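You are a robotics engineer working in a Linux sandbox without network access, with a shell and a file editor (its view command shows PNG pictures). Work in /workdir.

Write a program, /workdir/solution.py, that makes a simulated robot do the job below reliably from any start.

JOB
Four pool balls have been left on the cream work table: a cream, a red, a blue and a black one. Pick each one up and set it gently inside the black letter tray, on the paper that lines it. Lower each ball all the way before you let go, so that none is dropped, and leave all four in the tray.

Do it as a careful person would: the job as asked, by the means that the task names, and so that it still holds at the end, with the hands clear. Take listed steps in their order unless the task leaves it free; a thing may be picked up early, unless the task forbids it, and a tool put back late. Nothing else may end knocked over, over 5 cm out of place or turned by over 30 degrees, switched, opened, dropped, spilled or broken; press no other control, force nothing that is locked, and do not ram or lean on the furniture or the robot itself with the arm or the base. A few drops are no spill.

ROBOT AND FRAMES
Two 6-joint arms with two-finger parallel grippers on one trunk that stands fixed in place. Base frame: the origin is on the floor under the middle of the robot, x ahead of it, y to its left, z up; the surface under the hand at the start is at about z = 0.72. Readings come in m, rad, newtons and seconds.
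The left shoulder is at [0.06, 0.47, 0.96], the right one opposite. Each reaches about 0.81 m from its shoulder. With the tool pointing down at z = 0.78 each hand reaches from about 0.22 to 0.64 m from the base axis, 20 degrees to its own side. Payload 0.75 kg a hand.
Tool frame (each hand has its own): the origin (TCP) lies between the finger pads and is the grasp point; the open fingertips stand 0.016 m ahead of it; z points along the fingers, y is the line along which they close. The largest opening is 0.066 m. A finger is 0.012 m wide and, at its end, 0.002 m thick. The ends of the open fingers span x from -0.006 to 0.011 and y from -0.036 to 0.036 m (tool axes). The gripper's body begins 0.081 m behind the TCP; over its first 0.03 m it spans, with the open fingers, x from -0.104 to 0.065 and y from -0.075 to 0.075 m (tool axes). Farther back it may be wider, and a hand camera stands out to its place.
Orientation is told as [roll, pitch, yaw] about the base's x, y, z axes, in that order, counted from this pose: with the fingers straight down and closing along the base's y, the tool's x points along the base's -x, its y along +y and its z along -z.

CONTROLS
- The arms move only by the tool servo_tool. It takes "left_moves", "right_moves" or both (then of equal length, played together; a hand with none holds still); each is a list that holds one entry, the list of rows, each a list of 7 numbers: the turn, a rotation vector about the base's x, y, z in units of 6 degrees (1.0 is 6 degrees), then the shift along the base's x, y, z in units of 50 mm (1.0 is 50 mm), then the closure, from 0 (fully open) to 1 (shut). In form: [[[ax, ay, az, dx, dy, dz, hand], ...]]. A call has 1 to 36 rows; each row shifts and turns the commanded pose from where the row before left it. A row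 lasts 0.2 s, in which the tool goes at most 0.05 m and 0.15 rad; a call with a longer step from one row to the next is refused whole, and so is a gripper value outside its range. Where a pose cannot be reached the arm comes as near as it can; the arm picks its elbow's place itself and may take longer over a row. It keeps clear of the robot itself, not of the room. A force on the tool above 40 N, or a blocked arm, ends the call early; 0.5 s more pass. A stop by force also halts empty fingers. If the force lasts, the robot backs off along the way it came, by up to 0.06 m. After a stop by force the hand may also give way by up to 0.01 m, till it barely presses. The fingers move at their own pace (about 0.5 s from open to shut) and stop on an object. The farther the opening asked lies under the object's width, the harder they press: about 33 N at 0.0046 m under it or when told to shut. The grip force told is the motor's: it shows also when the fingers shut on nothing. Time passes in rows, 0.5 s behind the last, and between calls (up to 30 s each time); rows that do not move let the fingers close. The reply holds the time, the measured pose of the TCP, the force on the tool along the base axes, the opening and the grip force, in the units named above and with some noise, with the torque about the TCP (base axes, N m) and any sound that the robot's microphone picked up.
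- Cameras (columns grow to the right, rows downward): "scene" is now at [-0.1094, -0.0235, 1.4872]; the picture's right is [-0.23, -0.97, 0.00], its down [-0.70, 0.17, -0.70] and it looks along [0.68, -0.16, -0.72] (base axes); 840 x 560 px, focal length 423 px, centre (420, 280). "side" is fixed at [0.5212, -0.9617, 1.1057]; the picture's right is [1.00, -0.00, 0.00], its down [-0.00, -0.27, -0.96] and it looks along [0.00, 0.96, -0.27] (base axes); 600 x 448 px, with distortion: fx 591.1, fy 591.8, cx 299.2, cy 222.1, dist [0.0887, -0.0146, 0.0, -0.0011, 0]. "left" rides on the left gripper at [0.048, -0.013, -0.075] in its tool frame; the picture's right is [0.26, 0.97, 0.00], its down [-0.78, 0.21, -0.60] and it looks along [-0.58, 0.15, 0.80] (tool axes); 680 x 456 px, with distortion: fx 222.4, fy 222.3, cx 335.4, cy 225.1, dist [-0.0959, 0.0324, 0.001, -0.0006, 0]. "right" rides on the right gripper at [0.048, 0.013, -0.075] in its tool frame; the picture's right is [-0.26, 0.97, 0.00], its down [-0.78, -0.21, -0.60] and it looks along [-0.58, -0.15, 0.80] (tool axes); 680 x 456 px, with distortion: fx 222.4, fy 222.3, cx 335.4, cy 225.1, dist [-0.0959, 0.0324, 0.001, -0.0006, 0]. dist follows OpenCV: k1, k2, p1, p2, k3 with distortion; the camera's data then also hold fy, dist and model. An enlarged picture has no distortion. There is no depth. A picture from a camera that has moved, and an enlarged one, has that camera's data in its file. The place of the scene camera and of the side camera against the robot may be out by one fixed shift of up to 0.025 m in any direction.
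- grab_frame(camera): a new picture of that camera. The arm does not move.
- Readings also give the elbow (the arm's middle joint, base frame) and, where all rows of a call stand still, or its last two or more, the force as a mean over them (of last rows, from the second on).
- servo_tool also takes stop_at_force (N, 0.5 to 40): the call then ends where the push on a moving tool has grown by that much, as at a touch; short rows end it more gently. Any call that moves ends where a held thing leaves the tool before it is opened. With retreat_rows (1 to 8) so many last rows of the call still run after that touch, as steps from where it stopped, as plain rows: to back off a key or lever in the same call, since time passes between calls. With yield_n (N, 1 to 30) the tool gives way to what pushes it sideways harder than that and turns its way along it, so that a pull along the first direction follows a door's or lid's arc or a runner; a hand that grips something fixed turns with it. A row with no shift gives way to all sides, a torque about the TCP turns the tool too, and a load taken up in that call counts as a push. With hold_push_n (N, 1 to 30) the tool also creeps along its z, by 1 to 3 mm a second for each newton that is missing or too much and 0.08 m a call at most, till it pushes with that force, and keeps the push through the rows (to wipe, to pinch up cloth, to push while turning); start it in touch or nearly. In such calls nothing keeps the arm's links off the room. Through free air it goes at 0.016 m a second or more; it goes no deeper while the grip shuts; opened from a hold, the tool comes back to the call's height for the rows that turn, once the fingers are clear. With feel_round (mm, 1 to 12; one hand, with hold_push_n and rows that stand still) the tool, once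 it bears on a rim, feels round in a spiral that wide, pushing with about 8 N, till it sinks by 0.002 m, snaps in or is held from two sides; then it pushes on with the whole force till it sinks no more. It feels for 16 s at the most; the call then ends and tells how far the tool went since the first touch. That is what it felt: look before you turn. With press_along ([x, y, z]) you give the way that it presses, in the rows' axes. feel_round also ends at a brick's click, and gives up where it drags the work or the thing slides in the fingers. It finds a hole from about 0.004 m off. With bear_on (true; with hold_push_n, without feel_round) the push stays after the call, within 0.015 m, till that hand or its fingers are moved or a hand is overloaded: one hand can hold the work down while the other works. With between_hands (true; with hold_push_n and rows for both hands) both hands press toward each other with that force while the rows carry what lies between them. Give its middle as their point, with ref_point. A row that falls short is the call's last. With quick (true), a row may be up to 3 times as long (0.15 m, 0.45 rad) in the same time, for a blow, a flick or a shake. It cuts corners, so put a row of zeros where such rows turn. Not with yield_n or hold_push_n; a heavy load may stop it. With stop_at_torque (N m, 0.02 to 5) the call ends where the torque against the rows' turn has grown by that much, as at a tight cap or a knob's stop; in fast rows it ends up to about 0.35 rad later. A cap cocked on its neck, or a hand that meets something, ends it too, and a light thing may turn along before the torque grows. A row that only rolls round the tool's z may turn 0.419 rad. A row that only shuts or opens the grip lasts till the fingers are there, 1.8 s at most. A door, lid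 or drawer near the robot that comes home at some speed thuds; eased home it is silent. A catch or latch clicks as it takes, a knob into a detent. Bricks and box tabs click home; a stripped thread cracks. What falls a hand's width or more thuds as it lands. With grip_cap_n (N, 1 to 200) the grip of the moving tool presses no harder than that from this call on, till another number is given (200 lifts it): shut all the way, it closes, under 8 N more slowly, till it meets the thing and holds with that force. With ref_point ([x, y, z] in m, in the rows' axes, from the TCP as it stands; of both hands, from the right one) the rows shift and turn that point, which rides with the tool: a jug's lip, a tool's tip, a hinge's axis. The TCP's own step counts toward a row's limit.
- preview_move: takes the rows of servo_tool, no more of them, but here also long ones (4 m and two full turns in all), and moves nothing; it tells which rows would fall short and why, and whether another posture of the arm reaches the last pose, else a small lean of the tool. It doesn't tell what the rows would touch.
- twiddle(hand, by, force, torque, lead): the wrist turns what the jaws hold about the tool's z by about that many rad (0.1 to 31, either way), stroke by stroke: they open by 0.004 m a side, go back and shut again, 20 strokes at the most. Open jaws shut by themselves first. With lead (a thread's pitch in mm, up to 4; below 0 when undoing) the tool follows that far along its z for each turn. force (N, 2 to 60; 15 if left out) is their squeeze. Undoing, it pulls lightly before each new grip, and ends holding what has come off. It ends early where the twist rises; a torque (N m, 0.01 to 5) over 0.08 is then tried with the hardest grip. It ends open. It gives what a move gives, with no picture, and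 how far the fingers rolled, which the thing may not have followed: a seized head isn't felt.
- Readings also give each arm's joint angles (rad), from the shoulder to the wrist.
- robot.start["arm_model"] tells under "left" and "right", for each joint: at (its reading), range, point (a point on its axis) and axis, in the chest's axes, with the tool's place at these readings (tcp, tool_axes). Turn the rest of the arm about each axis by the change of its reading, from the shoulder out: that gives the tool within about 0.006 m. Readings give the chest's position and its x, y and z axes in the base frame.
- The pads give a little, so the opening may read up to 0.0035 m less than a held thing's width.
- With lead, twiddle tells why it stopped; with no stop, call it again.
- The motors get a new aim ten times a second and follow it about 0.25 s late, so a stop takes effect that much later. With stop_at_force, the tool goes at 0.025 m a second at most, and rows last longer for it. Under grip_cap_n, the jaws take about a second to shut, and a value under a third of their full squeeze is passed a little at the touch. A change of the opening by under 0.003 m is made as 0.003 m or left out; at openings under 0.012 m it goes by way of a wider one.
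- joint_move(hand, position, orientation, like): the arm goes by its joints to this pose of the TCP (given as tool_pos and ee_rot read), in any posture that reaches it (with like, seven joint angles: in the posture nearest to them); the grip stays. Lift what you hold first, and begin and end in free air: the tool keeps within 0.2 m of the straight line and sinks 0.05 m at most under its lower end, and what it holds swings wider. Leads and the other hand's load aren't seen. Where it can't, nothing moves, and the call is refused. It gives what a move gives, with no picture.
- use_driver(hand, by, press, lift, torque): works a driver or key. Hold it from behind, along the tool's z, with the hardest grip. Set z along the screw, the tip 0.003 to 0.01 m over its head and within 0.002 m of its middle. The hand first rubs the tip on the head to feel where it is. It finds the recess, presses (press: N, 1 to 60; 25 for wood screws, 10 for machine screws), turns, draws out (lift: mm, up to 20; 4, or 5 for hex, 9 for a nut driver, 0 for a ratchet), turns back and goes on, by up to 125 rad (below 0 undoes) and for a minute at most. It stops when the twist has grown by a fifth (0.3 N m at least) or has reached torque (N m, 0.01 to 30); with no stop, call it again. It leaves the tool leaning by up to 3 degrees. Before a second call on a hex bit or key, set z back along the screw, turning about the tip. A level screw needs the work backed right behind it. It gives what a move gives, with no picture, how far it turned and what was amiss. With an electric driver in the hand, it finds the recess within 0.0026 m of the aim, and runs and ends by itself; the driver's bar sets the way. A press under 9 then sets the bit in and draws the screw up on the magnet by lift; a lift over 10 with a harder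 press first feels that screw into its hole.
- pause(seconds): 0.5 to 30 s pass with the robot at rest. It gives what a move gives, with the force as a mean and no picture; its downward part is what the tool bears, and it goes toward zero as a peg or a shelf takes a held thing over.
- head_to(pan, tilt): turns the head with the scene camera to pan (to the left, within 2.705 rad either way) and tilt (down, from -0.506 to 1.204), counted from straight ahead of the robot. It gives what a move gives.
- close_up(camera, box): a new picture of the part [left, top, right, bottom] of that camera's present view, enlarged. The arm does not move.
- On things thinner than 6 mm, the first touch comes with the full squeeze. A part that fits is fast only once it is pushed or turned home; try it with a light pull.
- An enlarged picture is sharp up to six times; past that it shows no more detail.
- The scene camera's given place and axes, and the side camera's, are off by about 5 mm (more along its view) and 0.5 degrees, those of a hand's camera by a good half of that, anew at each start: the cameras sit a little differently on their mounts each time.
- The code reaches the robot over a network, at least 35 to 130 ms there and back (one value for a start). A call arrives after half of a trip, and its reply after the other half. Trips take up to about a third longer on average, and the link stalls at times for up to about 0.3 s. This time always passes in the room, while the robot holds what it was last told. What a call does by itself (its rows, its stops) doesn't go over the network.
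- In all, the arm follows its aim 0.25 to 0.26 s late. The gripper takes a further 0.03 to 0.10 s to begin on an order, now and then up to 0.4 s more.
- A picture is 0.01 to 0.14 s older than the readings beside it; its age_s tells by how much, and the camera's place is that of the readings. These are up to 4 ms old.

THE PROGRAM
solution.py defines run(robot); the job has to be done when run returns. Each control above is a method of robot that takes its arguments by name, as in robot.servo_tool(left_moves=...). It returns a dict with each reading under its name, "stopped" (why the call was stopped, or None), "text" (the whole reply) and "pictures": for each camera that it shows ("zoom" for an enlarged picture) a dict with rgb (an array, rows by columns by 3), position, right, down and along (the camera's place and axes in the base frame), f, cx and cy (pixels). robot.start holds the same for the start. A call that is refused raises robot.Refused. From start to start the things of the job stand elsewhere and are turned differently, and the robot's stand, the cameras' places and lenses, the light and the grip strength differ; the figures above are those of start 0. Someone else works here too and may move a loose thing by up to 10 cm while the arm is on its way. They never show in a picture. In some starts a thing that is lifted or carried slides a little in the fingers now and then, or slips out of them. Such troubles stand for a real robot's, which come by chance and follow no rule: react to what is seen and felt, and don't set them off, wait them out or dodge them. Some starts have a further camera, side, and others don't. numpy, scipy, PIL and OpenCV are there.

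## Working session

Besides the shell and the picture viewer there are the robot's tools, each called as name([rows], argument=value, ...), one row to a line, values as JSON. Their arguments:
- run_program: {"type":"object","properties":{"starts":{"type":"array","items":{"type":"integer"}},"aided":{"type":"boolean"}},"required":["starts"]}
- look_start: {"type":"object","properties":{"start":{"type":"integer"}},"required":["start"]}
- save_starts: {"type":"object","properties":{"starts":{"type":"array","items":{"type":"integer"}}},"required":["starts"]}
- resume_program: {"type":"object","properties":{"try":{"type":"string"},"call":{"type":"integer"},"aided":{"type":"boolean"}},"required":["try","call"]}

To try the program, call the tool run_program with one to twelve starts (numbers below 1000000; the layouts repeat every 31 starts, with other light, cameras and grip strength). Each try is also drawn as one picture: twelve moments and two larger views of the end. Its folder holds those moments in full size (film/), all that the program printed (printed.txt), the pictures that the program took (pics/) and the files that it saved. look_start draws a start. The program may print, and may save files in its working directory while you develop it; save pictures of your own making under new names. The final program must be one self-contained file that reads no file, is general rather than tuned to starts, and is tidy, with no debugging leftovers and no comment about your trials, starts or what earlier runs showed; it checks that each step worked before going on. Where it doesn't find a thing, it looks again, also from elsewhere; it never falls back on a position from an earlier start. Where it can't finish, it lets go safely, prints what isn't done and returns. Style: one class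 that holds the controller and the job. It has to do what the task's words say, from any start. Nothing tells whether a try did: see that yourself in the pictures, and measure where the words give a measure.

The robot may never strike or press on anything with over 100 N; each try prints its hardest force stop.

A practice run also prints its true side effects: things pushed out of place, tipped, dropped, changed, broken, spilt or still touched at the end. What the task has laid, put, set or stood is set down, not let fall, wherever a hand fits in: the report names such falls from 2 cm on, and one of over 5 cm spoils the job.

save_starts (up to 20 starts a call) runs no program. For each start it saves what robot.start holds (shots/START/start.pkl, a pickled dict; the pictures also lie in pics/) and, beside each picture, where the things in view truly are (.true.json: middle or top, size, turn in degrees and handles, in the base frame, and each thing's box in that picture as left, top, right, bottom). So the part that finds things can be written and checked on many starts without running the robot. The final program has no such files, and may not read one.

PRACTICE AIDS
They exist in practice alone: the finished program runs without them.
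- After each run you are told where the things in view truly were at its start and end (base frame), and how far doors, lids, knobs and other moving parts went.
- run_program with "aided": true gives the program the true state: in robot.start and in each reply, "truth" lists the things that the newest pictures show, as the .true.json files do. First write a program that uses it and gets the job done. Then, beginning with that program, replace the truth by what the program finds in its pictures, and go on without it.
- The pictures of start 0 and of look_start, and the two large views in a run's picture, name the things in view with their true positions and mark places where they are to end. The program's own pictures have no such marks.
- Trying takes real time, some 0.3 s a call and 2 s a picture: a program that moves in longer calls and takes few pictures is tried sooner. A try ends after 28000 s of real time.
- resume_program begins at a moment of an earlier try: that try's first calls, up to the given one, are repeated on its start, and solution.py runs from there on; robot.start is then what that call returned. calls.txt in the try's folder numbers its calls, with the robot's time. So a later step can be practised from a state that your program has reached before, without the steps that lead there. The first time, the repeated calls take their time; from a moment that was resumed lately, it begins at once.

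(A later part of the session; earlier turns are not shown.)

```bash
cd /workdir && cat solution.py | head -420
```

```text
"""Sets four pool balls gently on the paper in the letter tray.

The head camera finds the tray and the balls. A hand's own camera guides its fingers round a
ball. The ball is then lowered onto a free spot until the arm feels the paper, and let go.
"""
import cv2
import numpy as np
from scipy.spatial.distance import cdist
from scipy.spatial.transform import Rotation

# The things of the job (m).
COLOURS = ("cream", "red", "blue", "black")
RADIUS = 0.0286
TABLE_Z = 0.72
PAPER_Z = TABLE_Z + 0.005
RIM_Z = TABLE_Z + 0.065
TRAY_HALF = np.array([0.1725, 0.1275])
PAPER_HALF = np.array([0.14, 0.108])
GLOSS_PX = 1.2  # a ball's outermost rim mirrors its surroundings, so it looks this much smaller

# The robot. Finger sections and hand boxes are in the left tool's frame.
SIDES = {"left": 1, "right": -1}
UP = np.array([0.0, 0.0, 1.0])
DOWN = np.diag([-1.0, 1.0, -1.0])
OPENING = 0.066
FINGER = np.array([[(x, y, z) for x in xs for y in ys] for z, xs, ys in (
    (0.016, (-0.006, 0.008), (0.0, 0.003)),
    (-0.046, (-0.028, 0.028), (0.0, 0.028)),
    (-0.081, (-0.020, 0.022), (0.0, 0.028)))])
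HAND_BOXES = np.array([[(-0.024, -0.076, -0.108), (0.026, 0.076, -0.081)],
                       [(0.040, -0.026, -0.098), (0.062, 0.000, -0.077)],
                       [(-0.120, -0.026, -0.150), (-0.028, 0.026, -0.103)],
                       [(-0.040, -0.030, -0.220), (0.030, 0.030, -0.105)]])
STAND_X, STAND_Z = 0.18, 0.84
ROW_S = 0.2
ROW_UNITS = np.array([np.radians(6)] * 3 + [0.05] * 3)
MOST_LAG = np.array([0.015, 0.015, 0.025])

# The way of working.
PARK = np.array([0.34, 0.54, 1.0])
HEAD_TILT = 0.87
TRAVEL_Z = 0.87
CARRY_Z = 0.855
GRASP = np.array([0.001, 0.0, -0.001])
APPROACH = ((0.07, (0.010, 0.0100, 0.015), 2),  # standoff, slack along the tool's axes, tries
            (0.04, (0.003, 0.0015, 0.005), 6),
            (0.02, (0.003, 0.0020, 0.005), 3),
            (0.00, (0.002, 0.0020, 0.003), 5))
ROOM = 0.025
STEP_DOWN = 0.004
SURE = 0.5  # the merit of a find from which on it cannot be a look-alike
CRAMPED, UNREACHABLE = 10, 100  # costs in planning


class BallsIntoTray:
    """The controller and the job. A step that fails raises RuntimeError and is tried anew."""

    def __init__(self, robot):
        self.robot = robot
        self.now = robot.start
        self.closure = {hand: 0.0 for hand in SIDES}
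        self.command = {hand: self.pose(hand) for hand in SIDES}
        self.arms = {hand: self.measure_arm(hand) for hand in SIDES}
        self.skins = {hand: self.skin(self.hand_parts(hand, OPENING)) for hand in SIDES}
        self.head_shift = np.zeros(3)
        self.aligned = False
        self.tray = None
        self.balls = {}
        self.merits = dict.fromkeys(COLOURS, 0.0)
        self.lowered = {}
        self.snags = []
        self.given_up_by = {}
        self.failures = dict.fromkeys(COLOURS, 0)

    # ------------------------------------------------------------------ geometry

    @staticmethod
    def grid(middle, half, step):
        steps = np.broadcast_to(step, len(middle))
        ticks = [m + np.arange(-h, h + 1e-9, s) for m, h, s in zip(middle, half, steps)]
        return np.stack(np.meshgrid(*ticks, indexing="ij"), -1).reshape(-1, len(middle))

    @staticmethod
    def ramp(value, low, high):
        return np.clip((value - low) / (high - low), 0, 1).astype(np.float32)

    @staticmethod
    def border(half, z, count):
        """Points along the two short and then the two long sides of a level rectangle."""
        run = np.linspace(-0.9, 0.9, count)
        ends = [(s * half[0], t * half[1], z) for s in (-1, 1) for t in run]
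        return np.array(ends + [(t * half[0], s * half[1], z) for s in (-1, 1) for t in run])

    @staticmethod
    def from_tray(trays, local):
        """Base-frame places of points given in the frame of each tray (x, y, yaw)."""
        x, y, yaw = np.moveaxis(np.asarray(trays, np.float32)[..., None, :], -1, 0)
        u, v, z = np.float32(local).T
        cos, sin = np.cos(yaw), np.sin(yaw)
        return np.stack(np.broadcast_arrays(x + cos * u - sin * v, y + sin * u + cos * v, z), -1)

    @staticmethod
    def into_tray(trays, points):
        """The places (along, across) of base-frame points in a tray's frame."""
        x, y, yaw = np.moveaxis(np.asarray(trays), -1, 0)
        dx, dy = points[..., 0] - x, points[..., 1] - y
        cos, sin = np.cos(yaw), np.sin(yaw)
        return np.stack([cos * dx + sin * dy, cos * dy - sin * dx], -1)

    def in_tray(self, ball):
        return bool(np.all(np.abs(self.into_tray(self.tray, ball)) < TRAY_HALF))

    def wall_gap(self, points):
        """The level distance of points from the tray's walls, from within or without."""
        over = np.abs(self.into_tray(np.float32(self.tray), points)) - np.float32(TRAY_HALF)
        return np.linalg.norm(np.maximum(over, 0), axis=-1) - np.minimum(over.max(-1), 0)

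    def on_paper(self, ball):
        return bool(np.all(np.abs(self.into_tray(self.tray, ball)) < PAPER_HALF - 0.006))

    @staticmethod
    def tool_axes(heading, lean):
        """Tool axes with level jaws and the fingers leant from the vertical toward a heading."""
        angles = np.stack(np.broadcast_arrays(-lean, heading), -1)
        turns = Rotation.from_euler("yz", angles.reshape(-1, 2)).as_matrix()
        return turns.reshape(angles.shape[:-1] + (3, 3)) @ DOWN

    @staticmethod
    def hand_parts(hand, opening):
        """Convex parts of a hand, fingers first, each as eight corners in the tool frame."""
        fingers = [(FINGER[k:k + 2].reshape(-1, 3) + [0, opening / 2, 0]) * [1, side, 1]
                   for side in (1, -1) for k in (0, 1)]
        boxes = [[(x, y, z) for z in box[:, 2] for x in box[:, 0] for y in box[:, 1]]
                 for box in HAND_BOXES]
        return np.array(fingers + boxes) * [1, SIDES[hand], 1]

    @staticmethod
    def skin(parts):
        """Points along those edges of a hand's parts that can come near the work."""
        edges = [(part[a], part[b]) for part in parts
                 for a in range(8) for b in range(a) if a ^ b in (1, 2, 4)]
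        points = [np.linspace(a, b, int(np.linalg.norm(a - b) / 0.015) + 2) for a, b in edges]
        points = np.unique(np.vstack(points).round(3), axis=0)
        return points[points[:, 2] > -0.1].astype(np.float32)

    def measure_arm(self, hand):
        """Shoulder, link lengths and the upper arm's lowest slope, from the robot's own model."""
        model = self.robot.start["arm_model"][hand]
        shoulder, elbow, wrist = np.array(model["point"])[[1, 3, 5]]
        upper = elbow - shoulder
        slope = np.arctan2(upper[2], upper @ np.cross(model["axis"][1], UP))
        return {"shoulder": self.now["chest position"] + shoulder @ self.now["chest axes"],
                "upper": np.linalg.norm(upper),
                "fore": np.linalg.norm(wrist - elbow),
                "tool": np.linalg.norm(model["tcp"] - wrist),
                "lowest": slope - (model["range"][1][1] - model["at"][1])}

    # ------------------------------------------------------------------ pictures

    @staticmethod
    def project(pic, points):
        """Pixel places of points; those behind the camera land outside the picture."""
        offsets = np.asarray(points, np.float32) - np.float32(pic["position"])
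        axes = np.float32([pic["right"], pic["down"], pic["along"]])
        x, y, z = np.moveaxis(offsets @ axes.T, -1, 0)
        z = np.maximum(z, 1e-3)
        x, y = np.clip(x / z, -4, 4), np.clip(y / z, -4, 4)
        if pic.get("dist") is not None:
            k1, k2, p1, p2, k3 = map(float, pic["dist"])
            r2 = x * x + y * y
            gain = 1 + r2 * (k1 + r2 * (k2 + r2 * k3))
            x, y = (x * gain + 2 * p1 * x * y + p2 * (r2 + 2 * x * x),
                    y * gain + p1 * (r2 + 2 * y * y) + 2 * p2 * x * y)
        return np.stack([pic["cx"] - 0.5 + pic["f"] * x,
                         pic["cy"] - 0.5 + pic.get("fy", pic["f"]) * y], -1).astype(np.float32)

    @staticmethod
    def sample(image, pixels):
        """Values of a one-channel image at pixel places; zero outside it."""
        flat = pixels.reshape(-1, 2)
        padded = np.zeros((-(-len(flat) // 1024) * 1024, 2), np.float32)
        padded[:len(flat)] = flat
        values = cv2.remap(image, padded.reshape(-1, 1024, 2), None, cv2.INTER_LINEAR)
        return values.ravel()[:len(flat)].reshape(pixels.shape[:-1])

    @staticmethod
    def to_level(pic, points, z):
        """Where the camera's rays through the points meet the level z."""
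        rays = points - pic["position"]
        return pic["position"] + rays * (z - pic["position"][2]) / rays[..., 2:]

    def read_colours(self, pic):
        """The picture with maps of what each pixel looks like, the lit table taken as white."""
        rgb = cv2.GaussianBlur(pic["rgb"].astype(np.float32), (0, 0), 0.8)
        coarse = rgb[::4, ::4]
        lit = coarse[coarse.min(2) >= np.percentile(coarse.min(2), 80)]
        r, g, b = np.moveaxis(rgb / np.maximum(np.median(lit, 0), 1), -1, 0) + 0.03
        value = np.maximum(np.maximum(r, g), b)
        warm = np.log(r / b)
        red = self.ramp((r - g) / (r + g + 0.06), 0.12, 0.35)
        blue = self.ramp((b - r) / (b + r + 0.06), 0.12, 0.35)
        light = self.ramp(value, 0.18, 0.32)
        plain = (1 - red) * (1 - blue)
        like = {"cream": np.clip(warm / 0.1, 0, 2.5) * light * plain, "red": red, "blue": blue,
                "black": np.clip(np.log(0.55 / value) / 0.6, 0, 3) * plain}
        edge = {"cream": 3 * np.clip(warm, -0.2, 0.35) * light, "red": r - g, "blue": b - r,
                "black": -np.sqrt(value)}
        paper = self.ramp(value, 0.35, 0.55) * self.ramp(warm, 0.06, -0.04) * plain
        bare = np.float32((value > 0.55) & (np.abs(warm) < 0.12))
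        return dict(pic, like=like, edge=edge, value=value, paper=paper, bare=bare,
                    open=np.ones_like(value))

    def hide(self, pic, parts, margin):
        """Marks the pixels that these convex parts of the robot may cover."""
        for part in parts:
            pixels = np.clip(self.project(pic, part), -4000, 4000).astype(np.int32)
            cv2.fillConvexPoly(pic["open"], cv2.convexHull(pixels), 0.0)
        pic["open"] = cv2.erode(pic["open"], np.ones((2 * margin + 1,) * 2, np.uint8))

    def hand_picture(self, hand, hide_fingers=True):
        pic = self.read_colours(self.robot.grab_frame(camera=hand)["pictures"][hand])
        if hide_fingers:
            position, axes = self.pose(hand)
            fingers = self.hand_parts(hand, self.now[f"{hand}_grip_width"])[:4]
            self.hide(pic, position + fingers @ axes.T, 3)
        return pic

    def head_picture(self):
        """The head camera's view, enlarged to the table, with the arms marked as hiding it."""
        lens = self.robot.start["pictures"]["scene"]
        middle = np.array([lens["cx"], lens["cy"]])
        half = middle * min(0.8 * lens["f"] / lens["cx"], 0.95)
        box = [int(v) for v in (*(middle - half), *(middle + half))]
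        pic = self.read_colours(self.robot.close_up(camera="scene", box=box)["pictures"]["zoom"])
        pic["position"] = pic["position"] + self.head_shift
        cube = self.grid([0, 0, 0], [0.035] * 3, 0.07)
        parts = []
        for hand, arm in self.arms.items():
            position, axes = self.pose(hand)
            wrist = position - arm["tool"] * axes[:, 2]
            parts += [np.vstack([1.4 * cube + self.now[f"{hand}_elbow"], cube + end])
                      for end in (arm["shoulder"], wrist)]
            parts += list(position + self.hand_parts(hand, self.now[f"{hand}_grip_width"]) @ axes.T)
            if self.holding(hand):
                parts.append(position + 0.7 * cube)
        self.hide(pic, parts, 5)
        return pic

    # ------------------------------------------------------------------ finding balls

    @staticmethod
    def rings(pic, centres, sizes, count):
        """Points on rings round balls as the camera sees them; size 1 is the silhouette."""
        ray = np.float32(centres - pic["position"])
        reach = np.linalg.norm(ray, axis=-1, keepdims=True)
        u = np.cross(np.float32(pic["down"]), ray)
        u /= np.linalg.norm(u, axis=-1, keepdims=True)
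        v = np.cross(ray / reach, u)
        turn = np.linspace(0, 2 * np.pi, count, endpoint=False, dtype=np.float32)[:, None]
        spokes = np.cos(turn) * u[..., None, :] + np.sin(turn) * v[..., None, :]
        spokes *= (RADIUS / np.sqrt(np.maximum(1 - (RADIUS / reach) ** 2, 0.1)))[..., None]
        return (np.float32(centres)[..., None, None, :]
                + spokes[..., None, :] * np.float32(sizes)[:, None])

    def ball_scores(self, pic, colour, centres):
        """How well a ball of this colour at each of the centres explains the picture, 0 to 1."""
        pixels = self.project(pic, self.rings(pic, centres, [0.35, 0.8, 1.2], 24))
        like, seen = self.sample(pic["like"][colour], pixels), self.sample(pic["open"], pixels)
        core = np.minimum(like[..., :2], 1) * seen[..., :2]
        filled = core.sum((-1, -2)) / (seen[..., :2].sum((-1, -2)) + 1e-3)
        rim = seen[..., 1] * seen[..., 2]
        step = (np.clip(like[..., 1] - like[..., 2], 0, 1) * rim).sum(-1)
        return filled * step / np.maximum(rim.sum(-1), 12)

    def edge_rays(self, pic, colour, centre, span, count):
        """Rays to where the ball's colour ends, sought on spokes near a guessed silhouette."""
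        points = self.rings(pic, centre, np.linspace(1 - span, 1 + span, 41), count)
        pixels = self.project(pic, points)
        step_px = np.linalg.norm(pixels[:, 1] - pixels[:, 0], axis=1).mean() + 1e-3
        profile = cv2.GaussianBlur(self.sample(pic["edge"][colour], pixels), (0, 1),
                                   float(np.clip(0.7 / step_px, 0.6, 8)))
        seen = cv2.erode(self.sample(pic["open"], pixels), np.ones((1, 7), np.uint8)) > 0.99
        fall = -np.gradient(profile, axis=1) * seen / step_px
        spokes, at = np.arange(count), fall[:, 1:-1].argmax(1) + 1
        before, peak, after = (fall[spokes, at + k] for k in (-1, 0, 1))
        good = (peak > 0.01) & (np.minimum(before, after) > 0) & (peak >= np.maximum(before, after))
        part = 0.5 * (before - after) / np.minimum(before - 2 * peak + after, -1e-6)
        edge = points[spokes, at] + part[:, None] * (points[:, 1] - points[:, 0])
        rays = (edge - pic["position"])[good]
        return rays / np.linalg.norm(rays, axis=1, keepdims=True)

    def fit_ball(self, pic, colour, centre):
        """Fits a cone to the silhouette; gives the ball's centre and the share of it that fits."""
        count, rng = 72, np.random.default_rng(0)

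        def misses(cones, rays):
            norm = np.linalg.norm(cones, axis=-1, keepdims=True)
            return np.abs(np.arccos(np.clip(cones @ rays.T / norm, -1, 1))
                          - np.arccos(np.minimum(1 / norm, 1)))

        for span in (0.35, 0.15):
            rays = self.edge_rays(pic, colour, centre, span, count)
            if len(rays) < count / 4:
                return centre, 0.0
            slack = max(0.7 / pic["f"], 0.015 * RADIUS / np.linalg.norm(centre - pic["position"]))
            triples = np.argsort(rng.random((150, len(rays))), axis=1)[:, :3]
            cones = np.linalg.pinv(rays[triples]).sum(-1)
            cone = cones[np.minimum(misses(cones, rays), slack).sum(1).argmin()]
            for _ in range(3):
                fits = misses(cone, rays) < 1.5 * slack
                if fits.sum() < count / 6:
                    return centre, 0.0
                cone = np.linalg.lstsq(rays[fits], np.ones(fits.sum()), rcond=None)[0]
            norm = np.linalg.norm(cone)
            angle = np.arccos(min(1 / norm, 1)) + GLOSS_PX / pic["f"]
            centre = pic["position"] + cone / norm * RADIUS / np.sin(angle)
        return centre, fits.sum() / count

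    def find_ball(self, pic, colour, centres):
        """The centre and the merit of the best ball near one of the centres, or (None, 0)."""
        like = cv2.blur(np.minimum(pic["like"][colour], 1) * pic["open"], (15, 15))
        centres = centres[self.sample(like, self.project(pic, centres)) > 0.15]
        best, best_merit = None, 0.0
        if not len(centres):
            return best, best_merit
        scores = self.ball_scores(pic, colour, centres)
        for _ in range(8):
            guess = centres[scores.argmax()]
            if scores.max() < max(0.2, best_merit):
                break
            scores = np.where(np.linalg.norm(centres - guess, axis=1) < RADIUS / 2, 0, scores)
            centre, share = self.fit_ball(pic, colour, guess)
            found, guessed = np.linalg.norm([centre, guess] - pic["position"], axis=1)
            if share > 0.35 and 0.82 < found / guessed < 1.2:
                score = self.ball_scores(pic, colour, centre[None])[0]
                if score > 0.35 and score * share > best_merit:
                    best, best_merit = centre, score * share
        return best, best_merit

    def sight(self, hand, colour, expected, spread):
        """Where the hand's camera shows the ball, within spread of where it is expected."""
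        before_fingers = np.linalg.norm(expected - self.pose(hand)[0]) < 0.05
        pic = self.hand_picture(hand, hide_fingers=colour == "black" or not before_fingers)
        ball, merit = self.find_ball(pic, colour, self.grid(expected, [spread, spread, 0], 0.004))
        if ball is None or (merit < SURE and np.linalg.norm(ball - expected) > 0.04):
            return None
        return ball

    # ------------------------------------------------------------------ finding the tray

    def tray_scores(self, pic, trays, inset):
        """How well trays (x, y, yaw) explain a picture: a light sheet within three black walls."""
        count = 5 if inset > 0.008 else 14
        mouth = TRAY_HALF - 0.003
        borders = ((PAPER_HALF - inset, PAPER_Z), (PAPER_HALF + inset, PAPER_Z),
                   (mouth - inset, RIM_Z), (mouth + inset, RIM_Z),
                   (PAPER_HALF / 2, PAPER_Z), (TRAY_HALF, RIM_Z - 0.008))
        points = self.from_tray(trays, np.vstack([self.border(*b, count) for b in borders]))
        points = points.reshape(len(trays), len(borders), -1, 3)
        pixels = self.project(pic, points)
        value, seen = self.sample(pic["value"], pixels), self.sample(pic["open"], pixels)
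        seen[:, 3, :count] = 0  # the tray's -x end has a low lip instead of a wall

        def behind(border, z):
            return self.into_tray(trays[:, None], self.to_level(pic, points[:, border], z))

        in_sight = mouth - np.abs(np.maximum(behind(1, RIM_Z), [0, -1]))
        before_paper = PAPER_HALF - np.abs(behind(3, PAPER_Z))

        def mean(values, weights):
            return (values * weights).sum(-1) / (weights.sum(-1) + 0.1 * count)

        inner, outer = np.hstack([value[:, 0], value[:, 2]]), np.hstack([value[:, 1], value[:, 3]])
        weights = np.hstack([seen[:, 0] * seen[:, 1] * self.ramp(in_sight.min(-1), 0, 0.006),
                             seen[:, 2] * seen[:, 3] * self.ramp(before_paper.min(-1), 0, 0.006)])
        edges = mean(np.clip((inner - outer) / (0.6 * inner + 0.05), -0.3, 1), weights)
        paper = mean(self.sample(pic["paper"], pixels[:, 4]), seen[:, 4])
        walls = mean(self.ramp(value[:, 5, count:], 0.7, 0.4), seen[:, 5, count:])
        return (2 * edges + paper + walls) / 4

    def find_tray(self, pic):
        """The tray's (x, y, yaw), or None. It stays where it was unless a place fits far better."""
        trays = self.grid([0.52, 0.0, 0.0], [0.26, 0.33, np.pi], [0.015, 0.015, np.pi / 20])
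        scores = np.hstack([self.tray_scores(pic, few, 0.011) for few in np.array_split(trays, 16)])
        found = []
        if self.tray is not None:
            score = self.tray_scores(pic, self.tray[None], 0.006)[0]
            found.append((score + 0.12, tuple(self.tray)))
        for _ in range(4):
            tray = trays[scores.argmax()]
            scores = np.where(np.abs(trays - tray) @ [1, 1, 0.1] < 0.05, -1, scores)
            for step, inset in ((0.005, 0.007), (0.002, 0.004), (0.001, 0.002)):
                near = self.grid(tray, [3 * step, 3 * step, 18 * step], [step, step, 6 * step])
                tray = near[self.tray_scores(pic, near, inset).argmax()]
            found.append((self.tray_scores(pic, tray[None], 0.006)[0], tuple(tray)))
        score, tray = max(found)
        return np.array(tray) if score > 0.65 else None

    def head_lift(self, pic):
        """How much higher the camera is than told, from the size at which it shows the tray."""
        lifts, scores = np.linspace(-0.04, 0.04, 11), np.zeros(11)
        for k, lift in enumerate(lifts):
            view = dict(pic, position=pic["position"] + UP * lift)
            tray = self.find_tray(view)
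            scores[k] = 0 if tray is None else self.tray_scores(view, tray[None], 0.002)[0]
        return np.average(lifts, weights=np.maximum(scores - scores.max() + 0.04, 0))

    # ------------------------------------------------------------------ keeping track

    def note_ball(self, pic, colour):
        """Seeks a ball and notes its place; tells whether it was seen."""
        centres = self.grid([0.52, 0, TABLE_Z + RADIUS], [0.34, 0.85, 0], 0.005)
        shoulders = [arm["shoulder"][:2] for arm in self.arms.values()]
        possible = (cdist(centres[:, :2], shoulders).min(1) < 0.8) & (self.wall_gap(centres) > 0.02)
        if self.merits[colour] >= SURE:
            possible &= np.linalg.norm(centres - self.balls[colour], axis=1) < 0.13
        ball, merit = self.find_ball(pic, colour, centres[possible])
        if ball is None:
            return False
        inside = self.in_tray(self.to_level(pic, ball, PAPER_Z + RADIUS))
```

```bash
cd /workdir && for d in runs/015_start* runs/014_start*; do cmp -s solution.py $d/solution.py && echo "same $d" || echo "DIFF $d"; done
python3 - <<'E'
import glob, os
from PIL import Image, ImageDraw
tiles=[]
for d in sorted(glob.glob('runs/015_start*')):
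    p=sorted(glob.glob(d+'/pics/*_zoom.png'), key=lambda s:int(os.path.basename(s).split('_')[0]))[-1]
    im=Image.open(p).convert('RGB'); im=im.resize((630,int(630*im.height/im.width)))
    ImageDraw.Draw(im).text((5,5),d.split('_')[-1]+' '+os.path.basename(p),fill=(255,0,255))
    tiles.append(im)
w,h=tiles[0].size
for k in range(2):
    M=Image.new('RGB',(3*w,2*h))
    for i,t in enumerate(tiles[6*k:6*k+6]): M.paste(t,((i%3)*w,(i//3)*h))
    M.save(f'/tmp/end015_{k}.png')
E
```

```text
same runs/015_start1002
same runs/015_start1006
same runs/015_start1007
same runs/015_start1008
same runs/015_start1009
same runs/015_start1012
same runs/015_start1014
same runs/015_start1019
same runs/015_start992
same runs/015_start994
same runs/015_start995
same runs/015_start996
same runs/014_start20
same runs/014_start21
same runs/014_start22
same runs/014_start23
same runs/014_start24
same runs/014_start25
same runs/014_start26
same runs/014_start27
same runs/014_start28
same runs/014_start29
same runs/014_start30
```

View /tmp/end015_0.png

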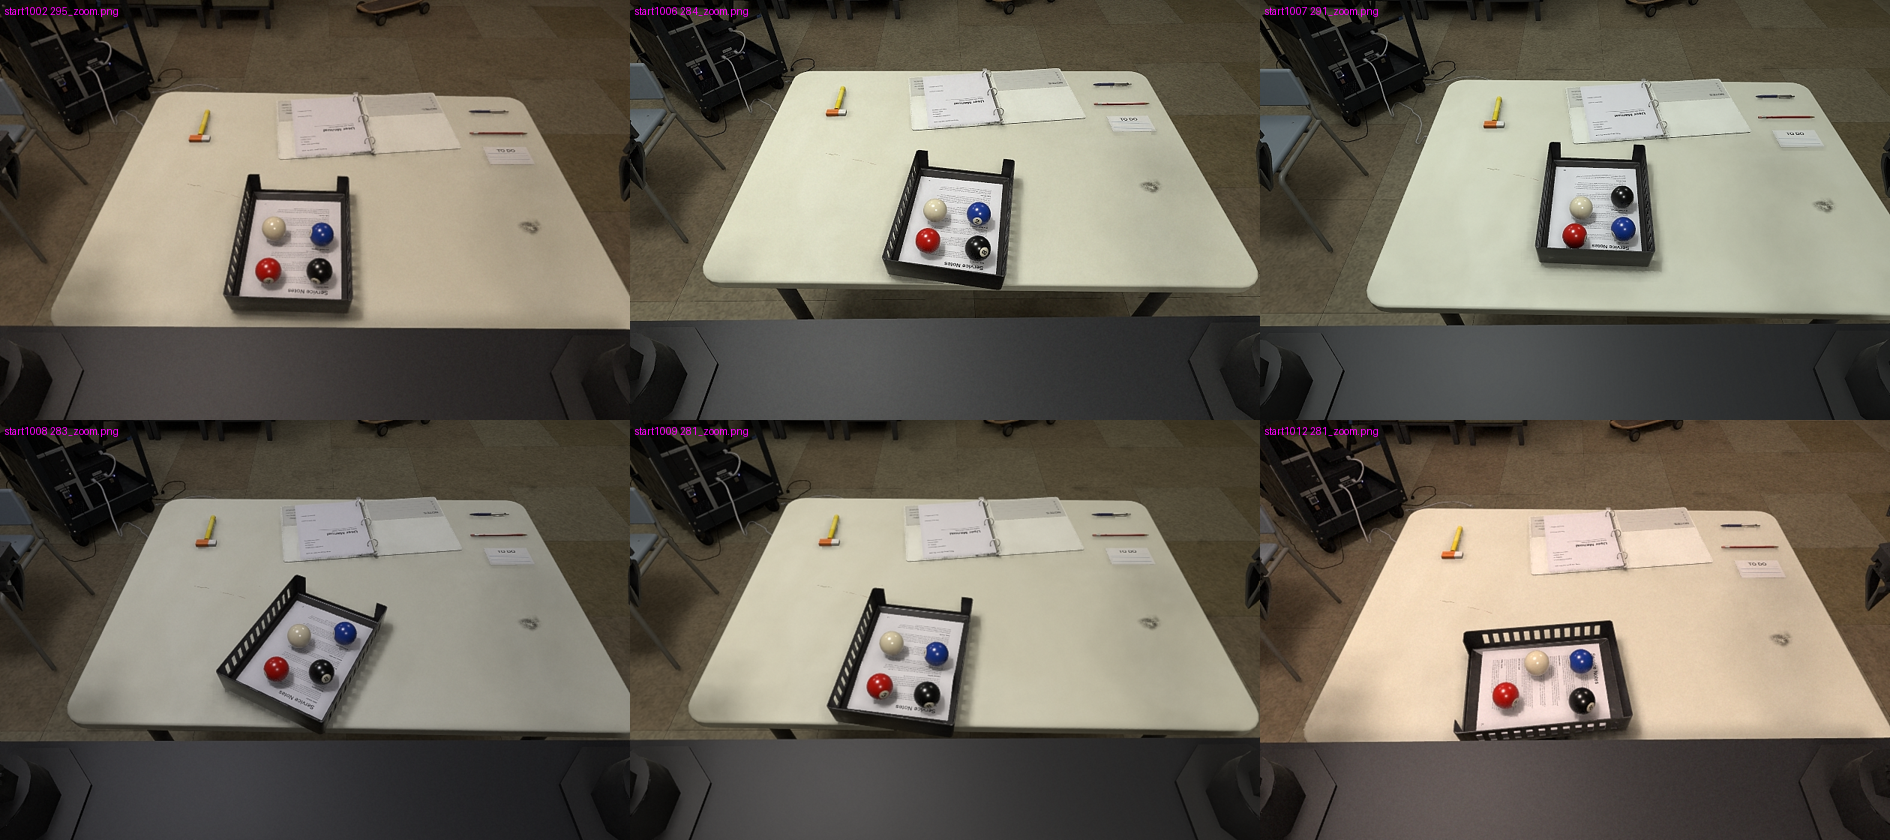

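View /tmp/end015_1.png

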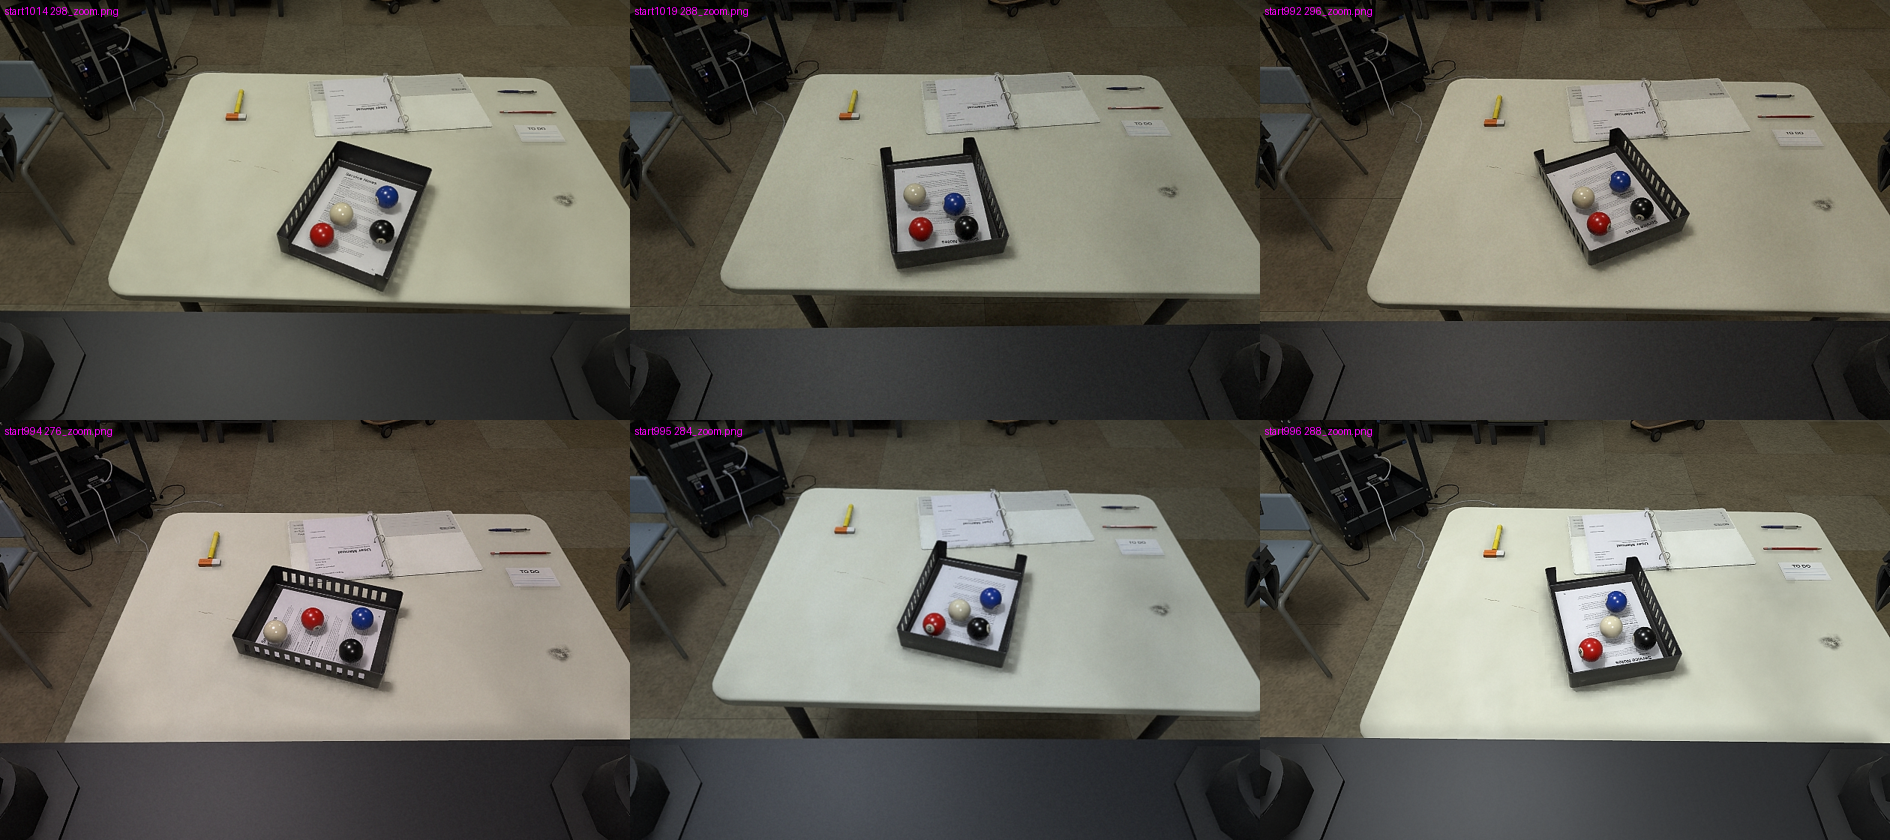

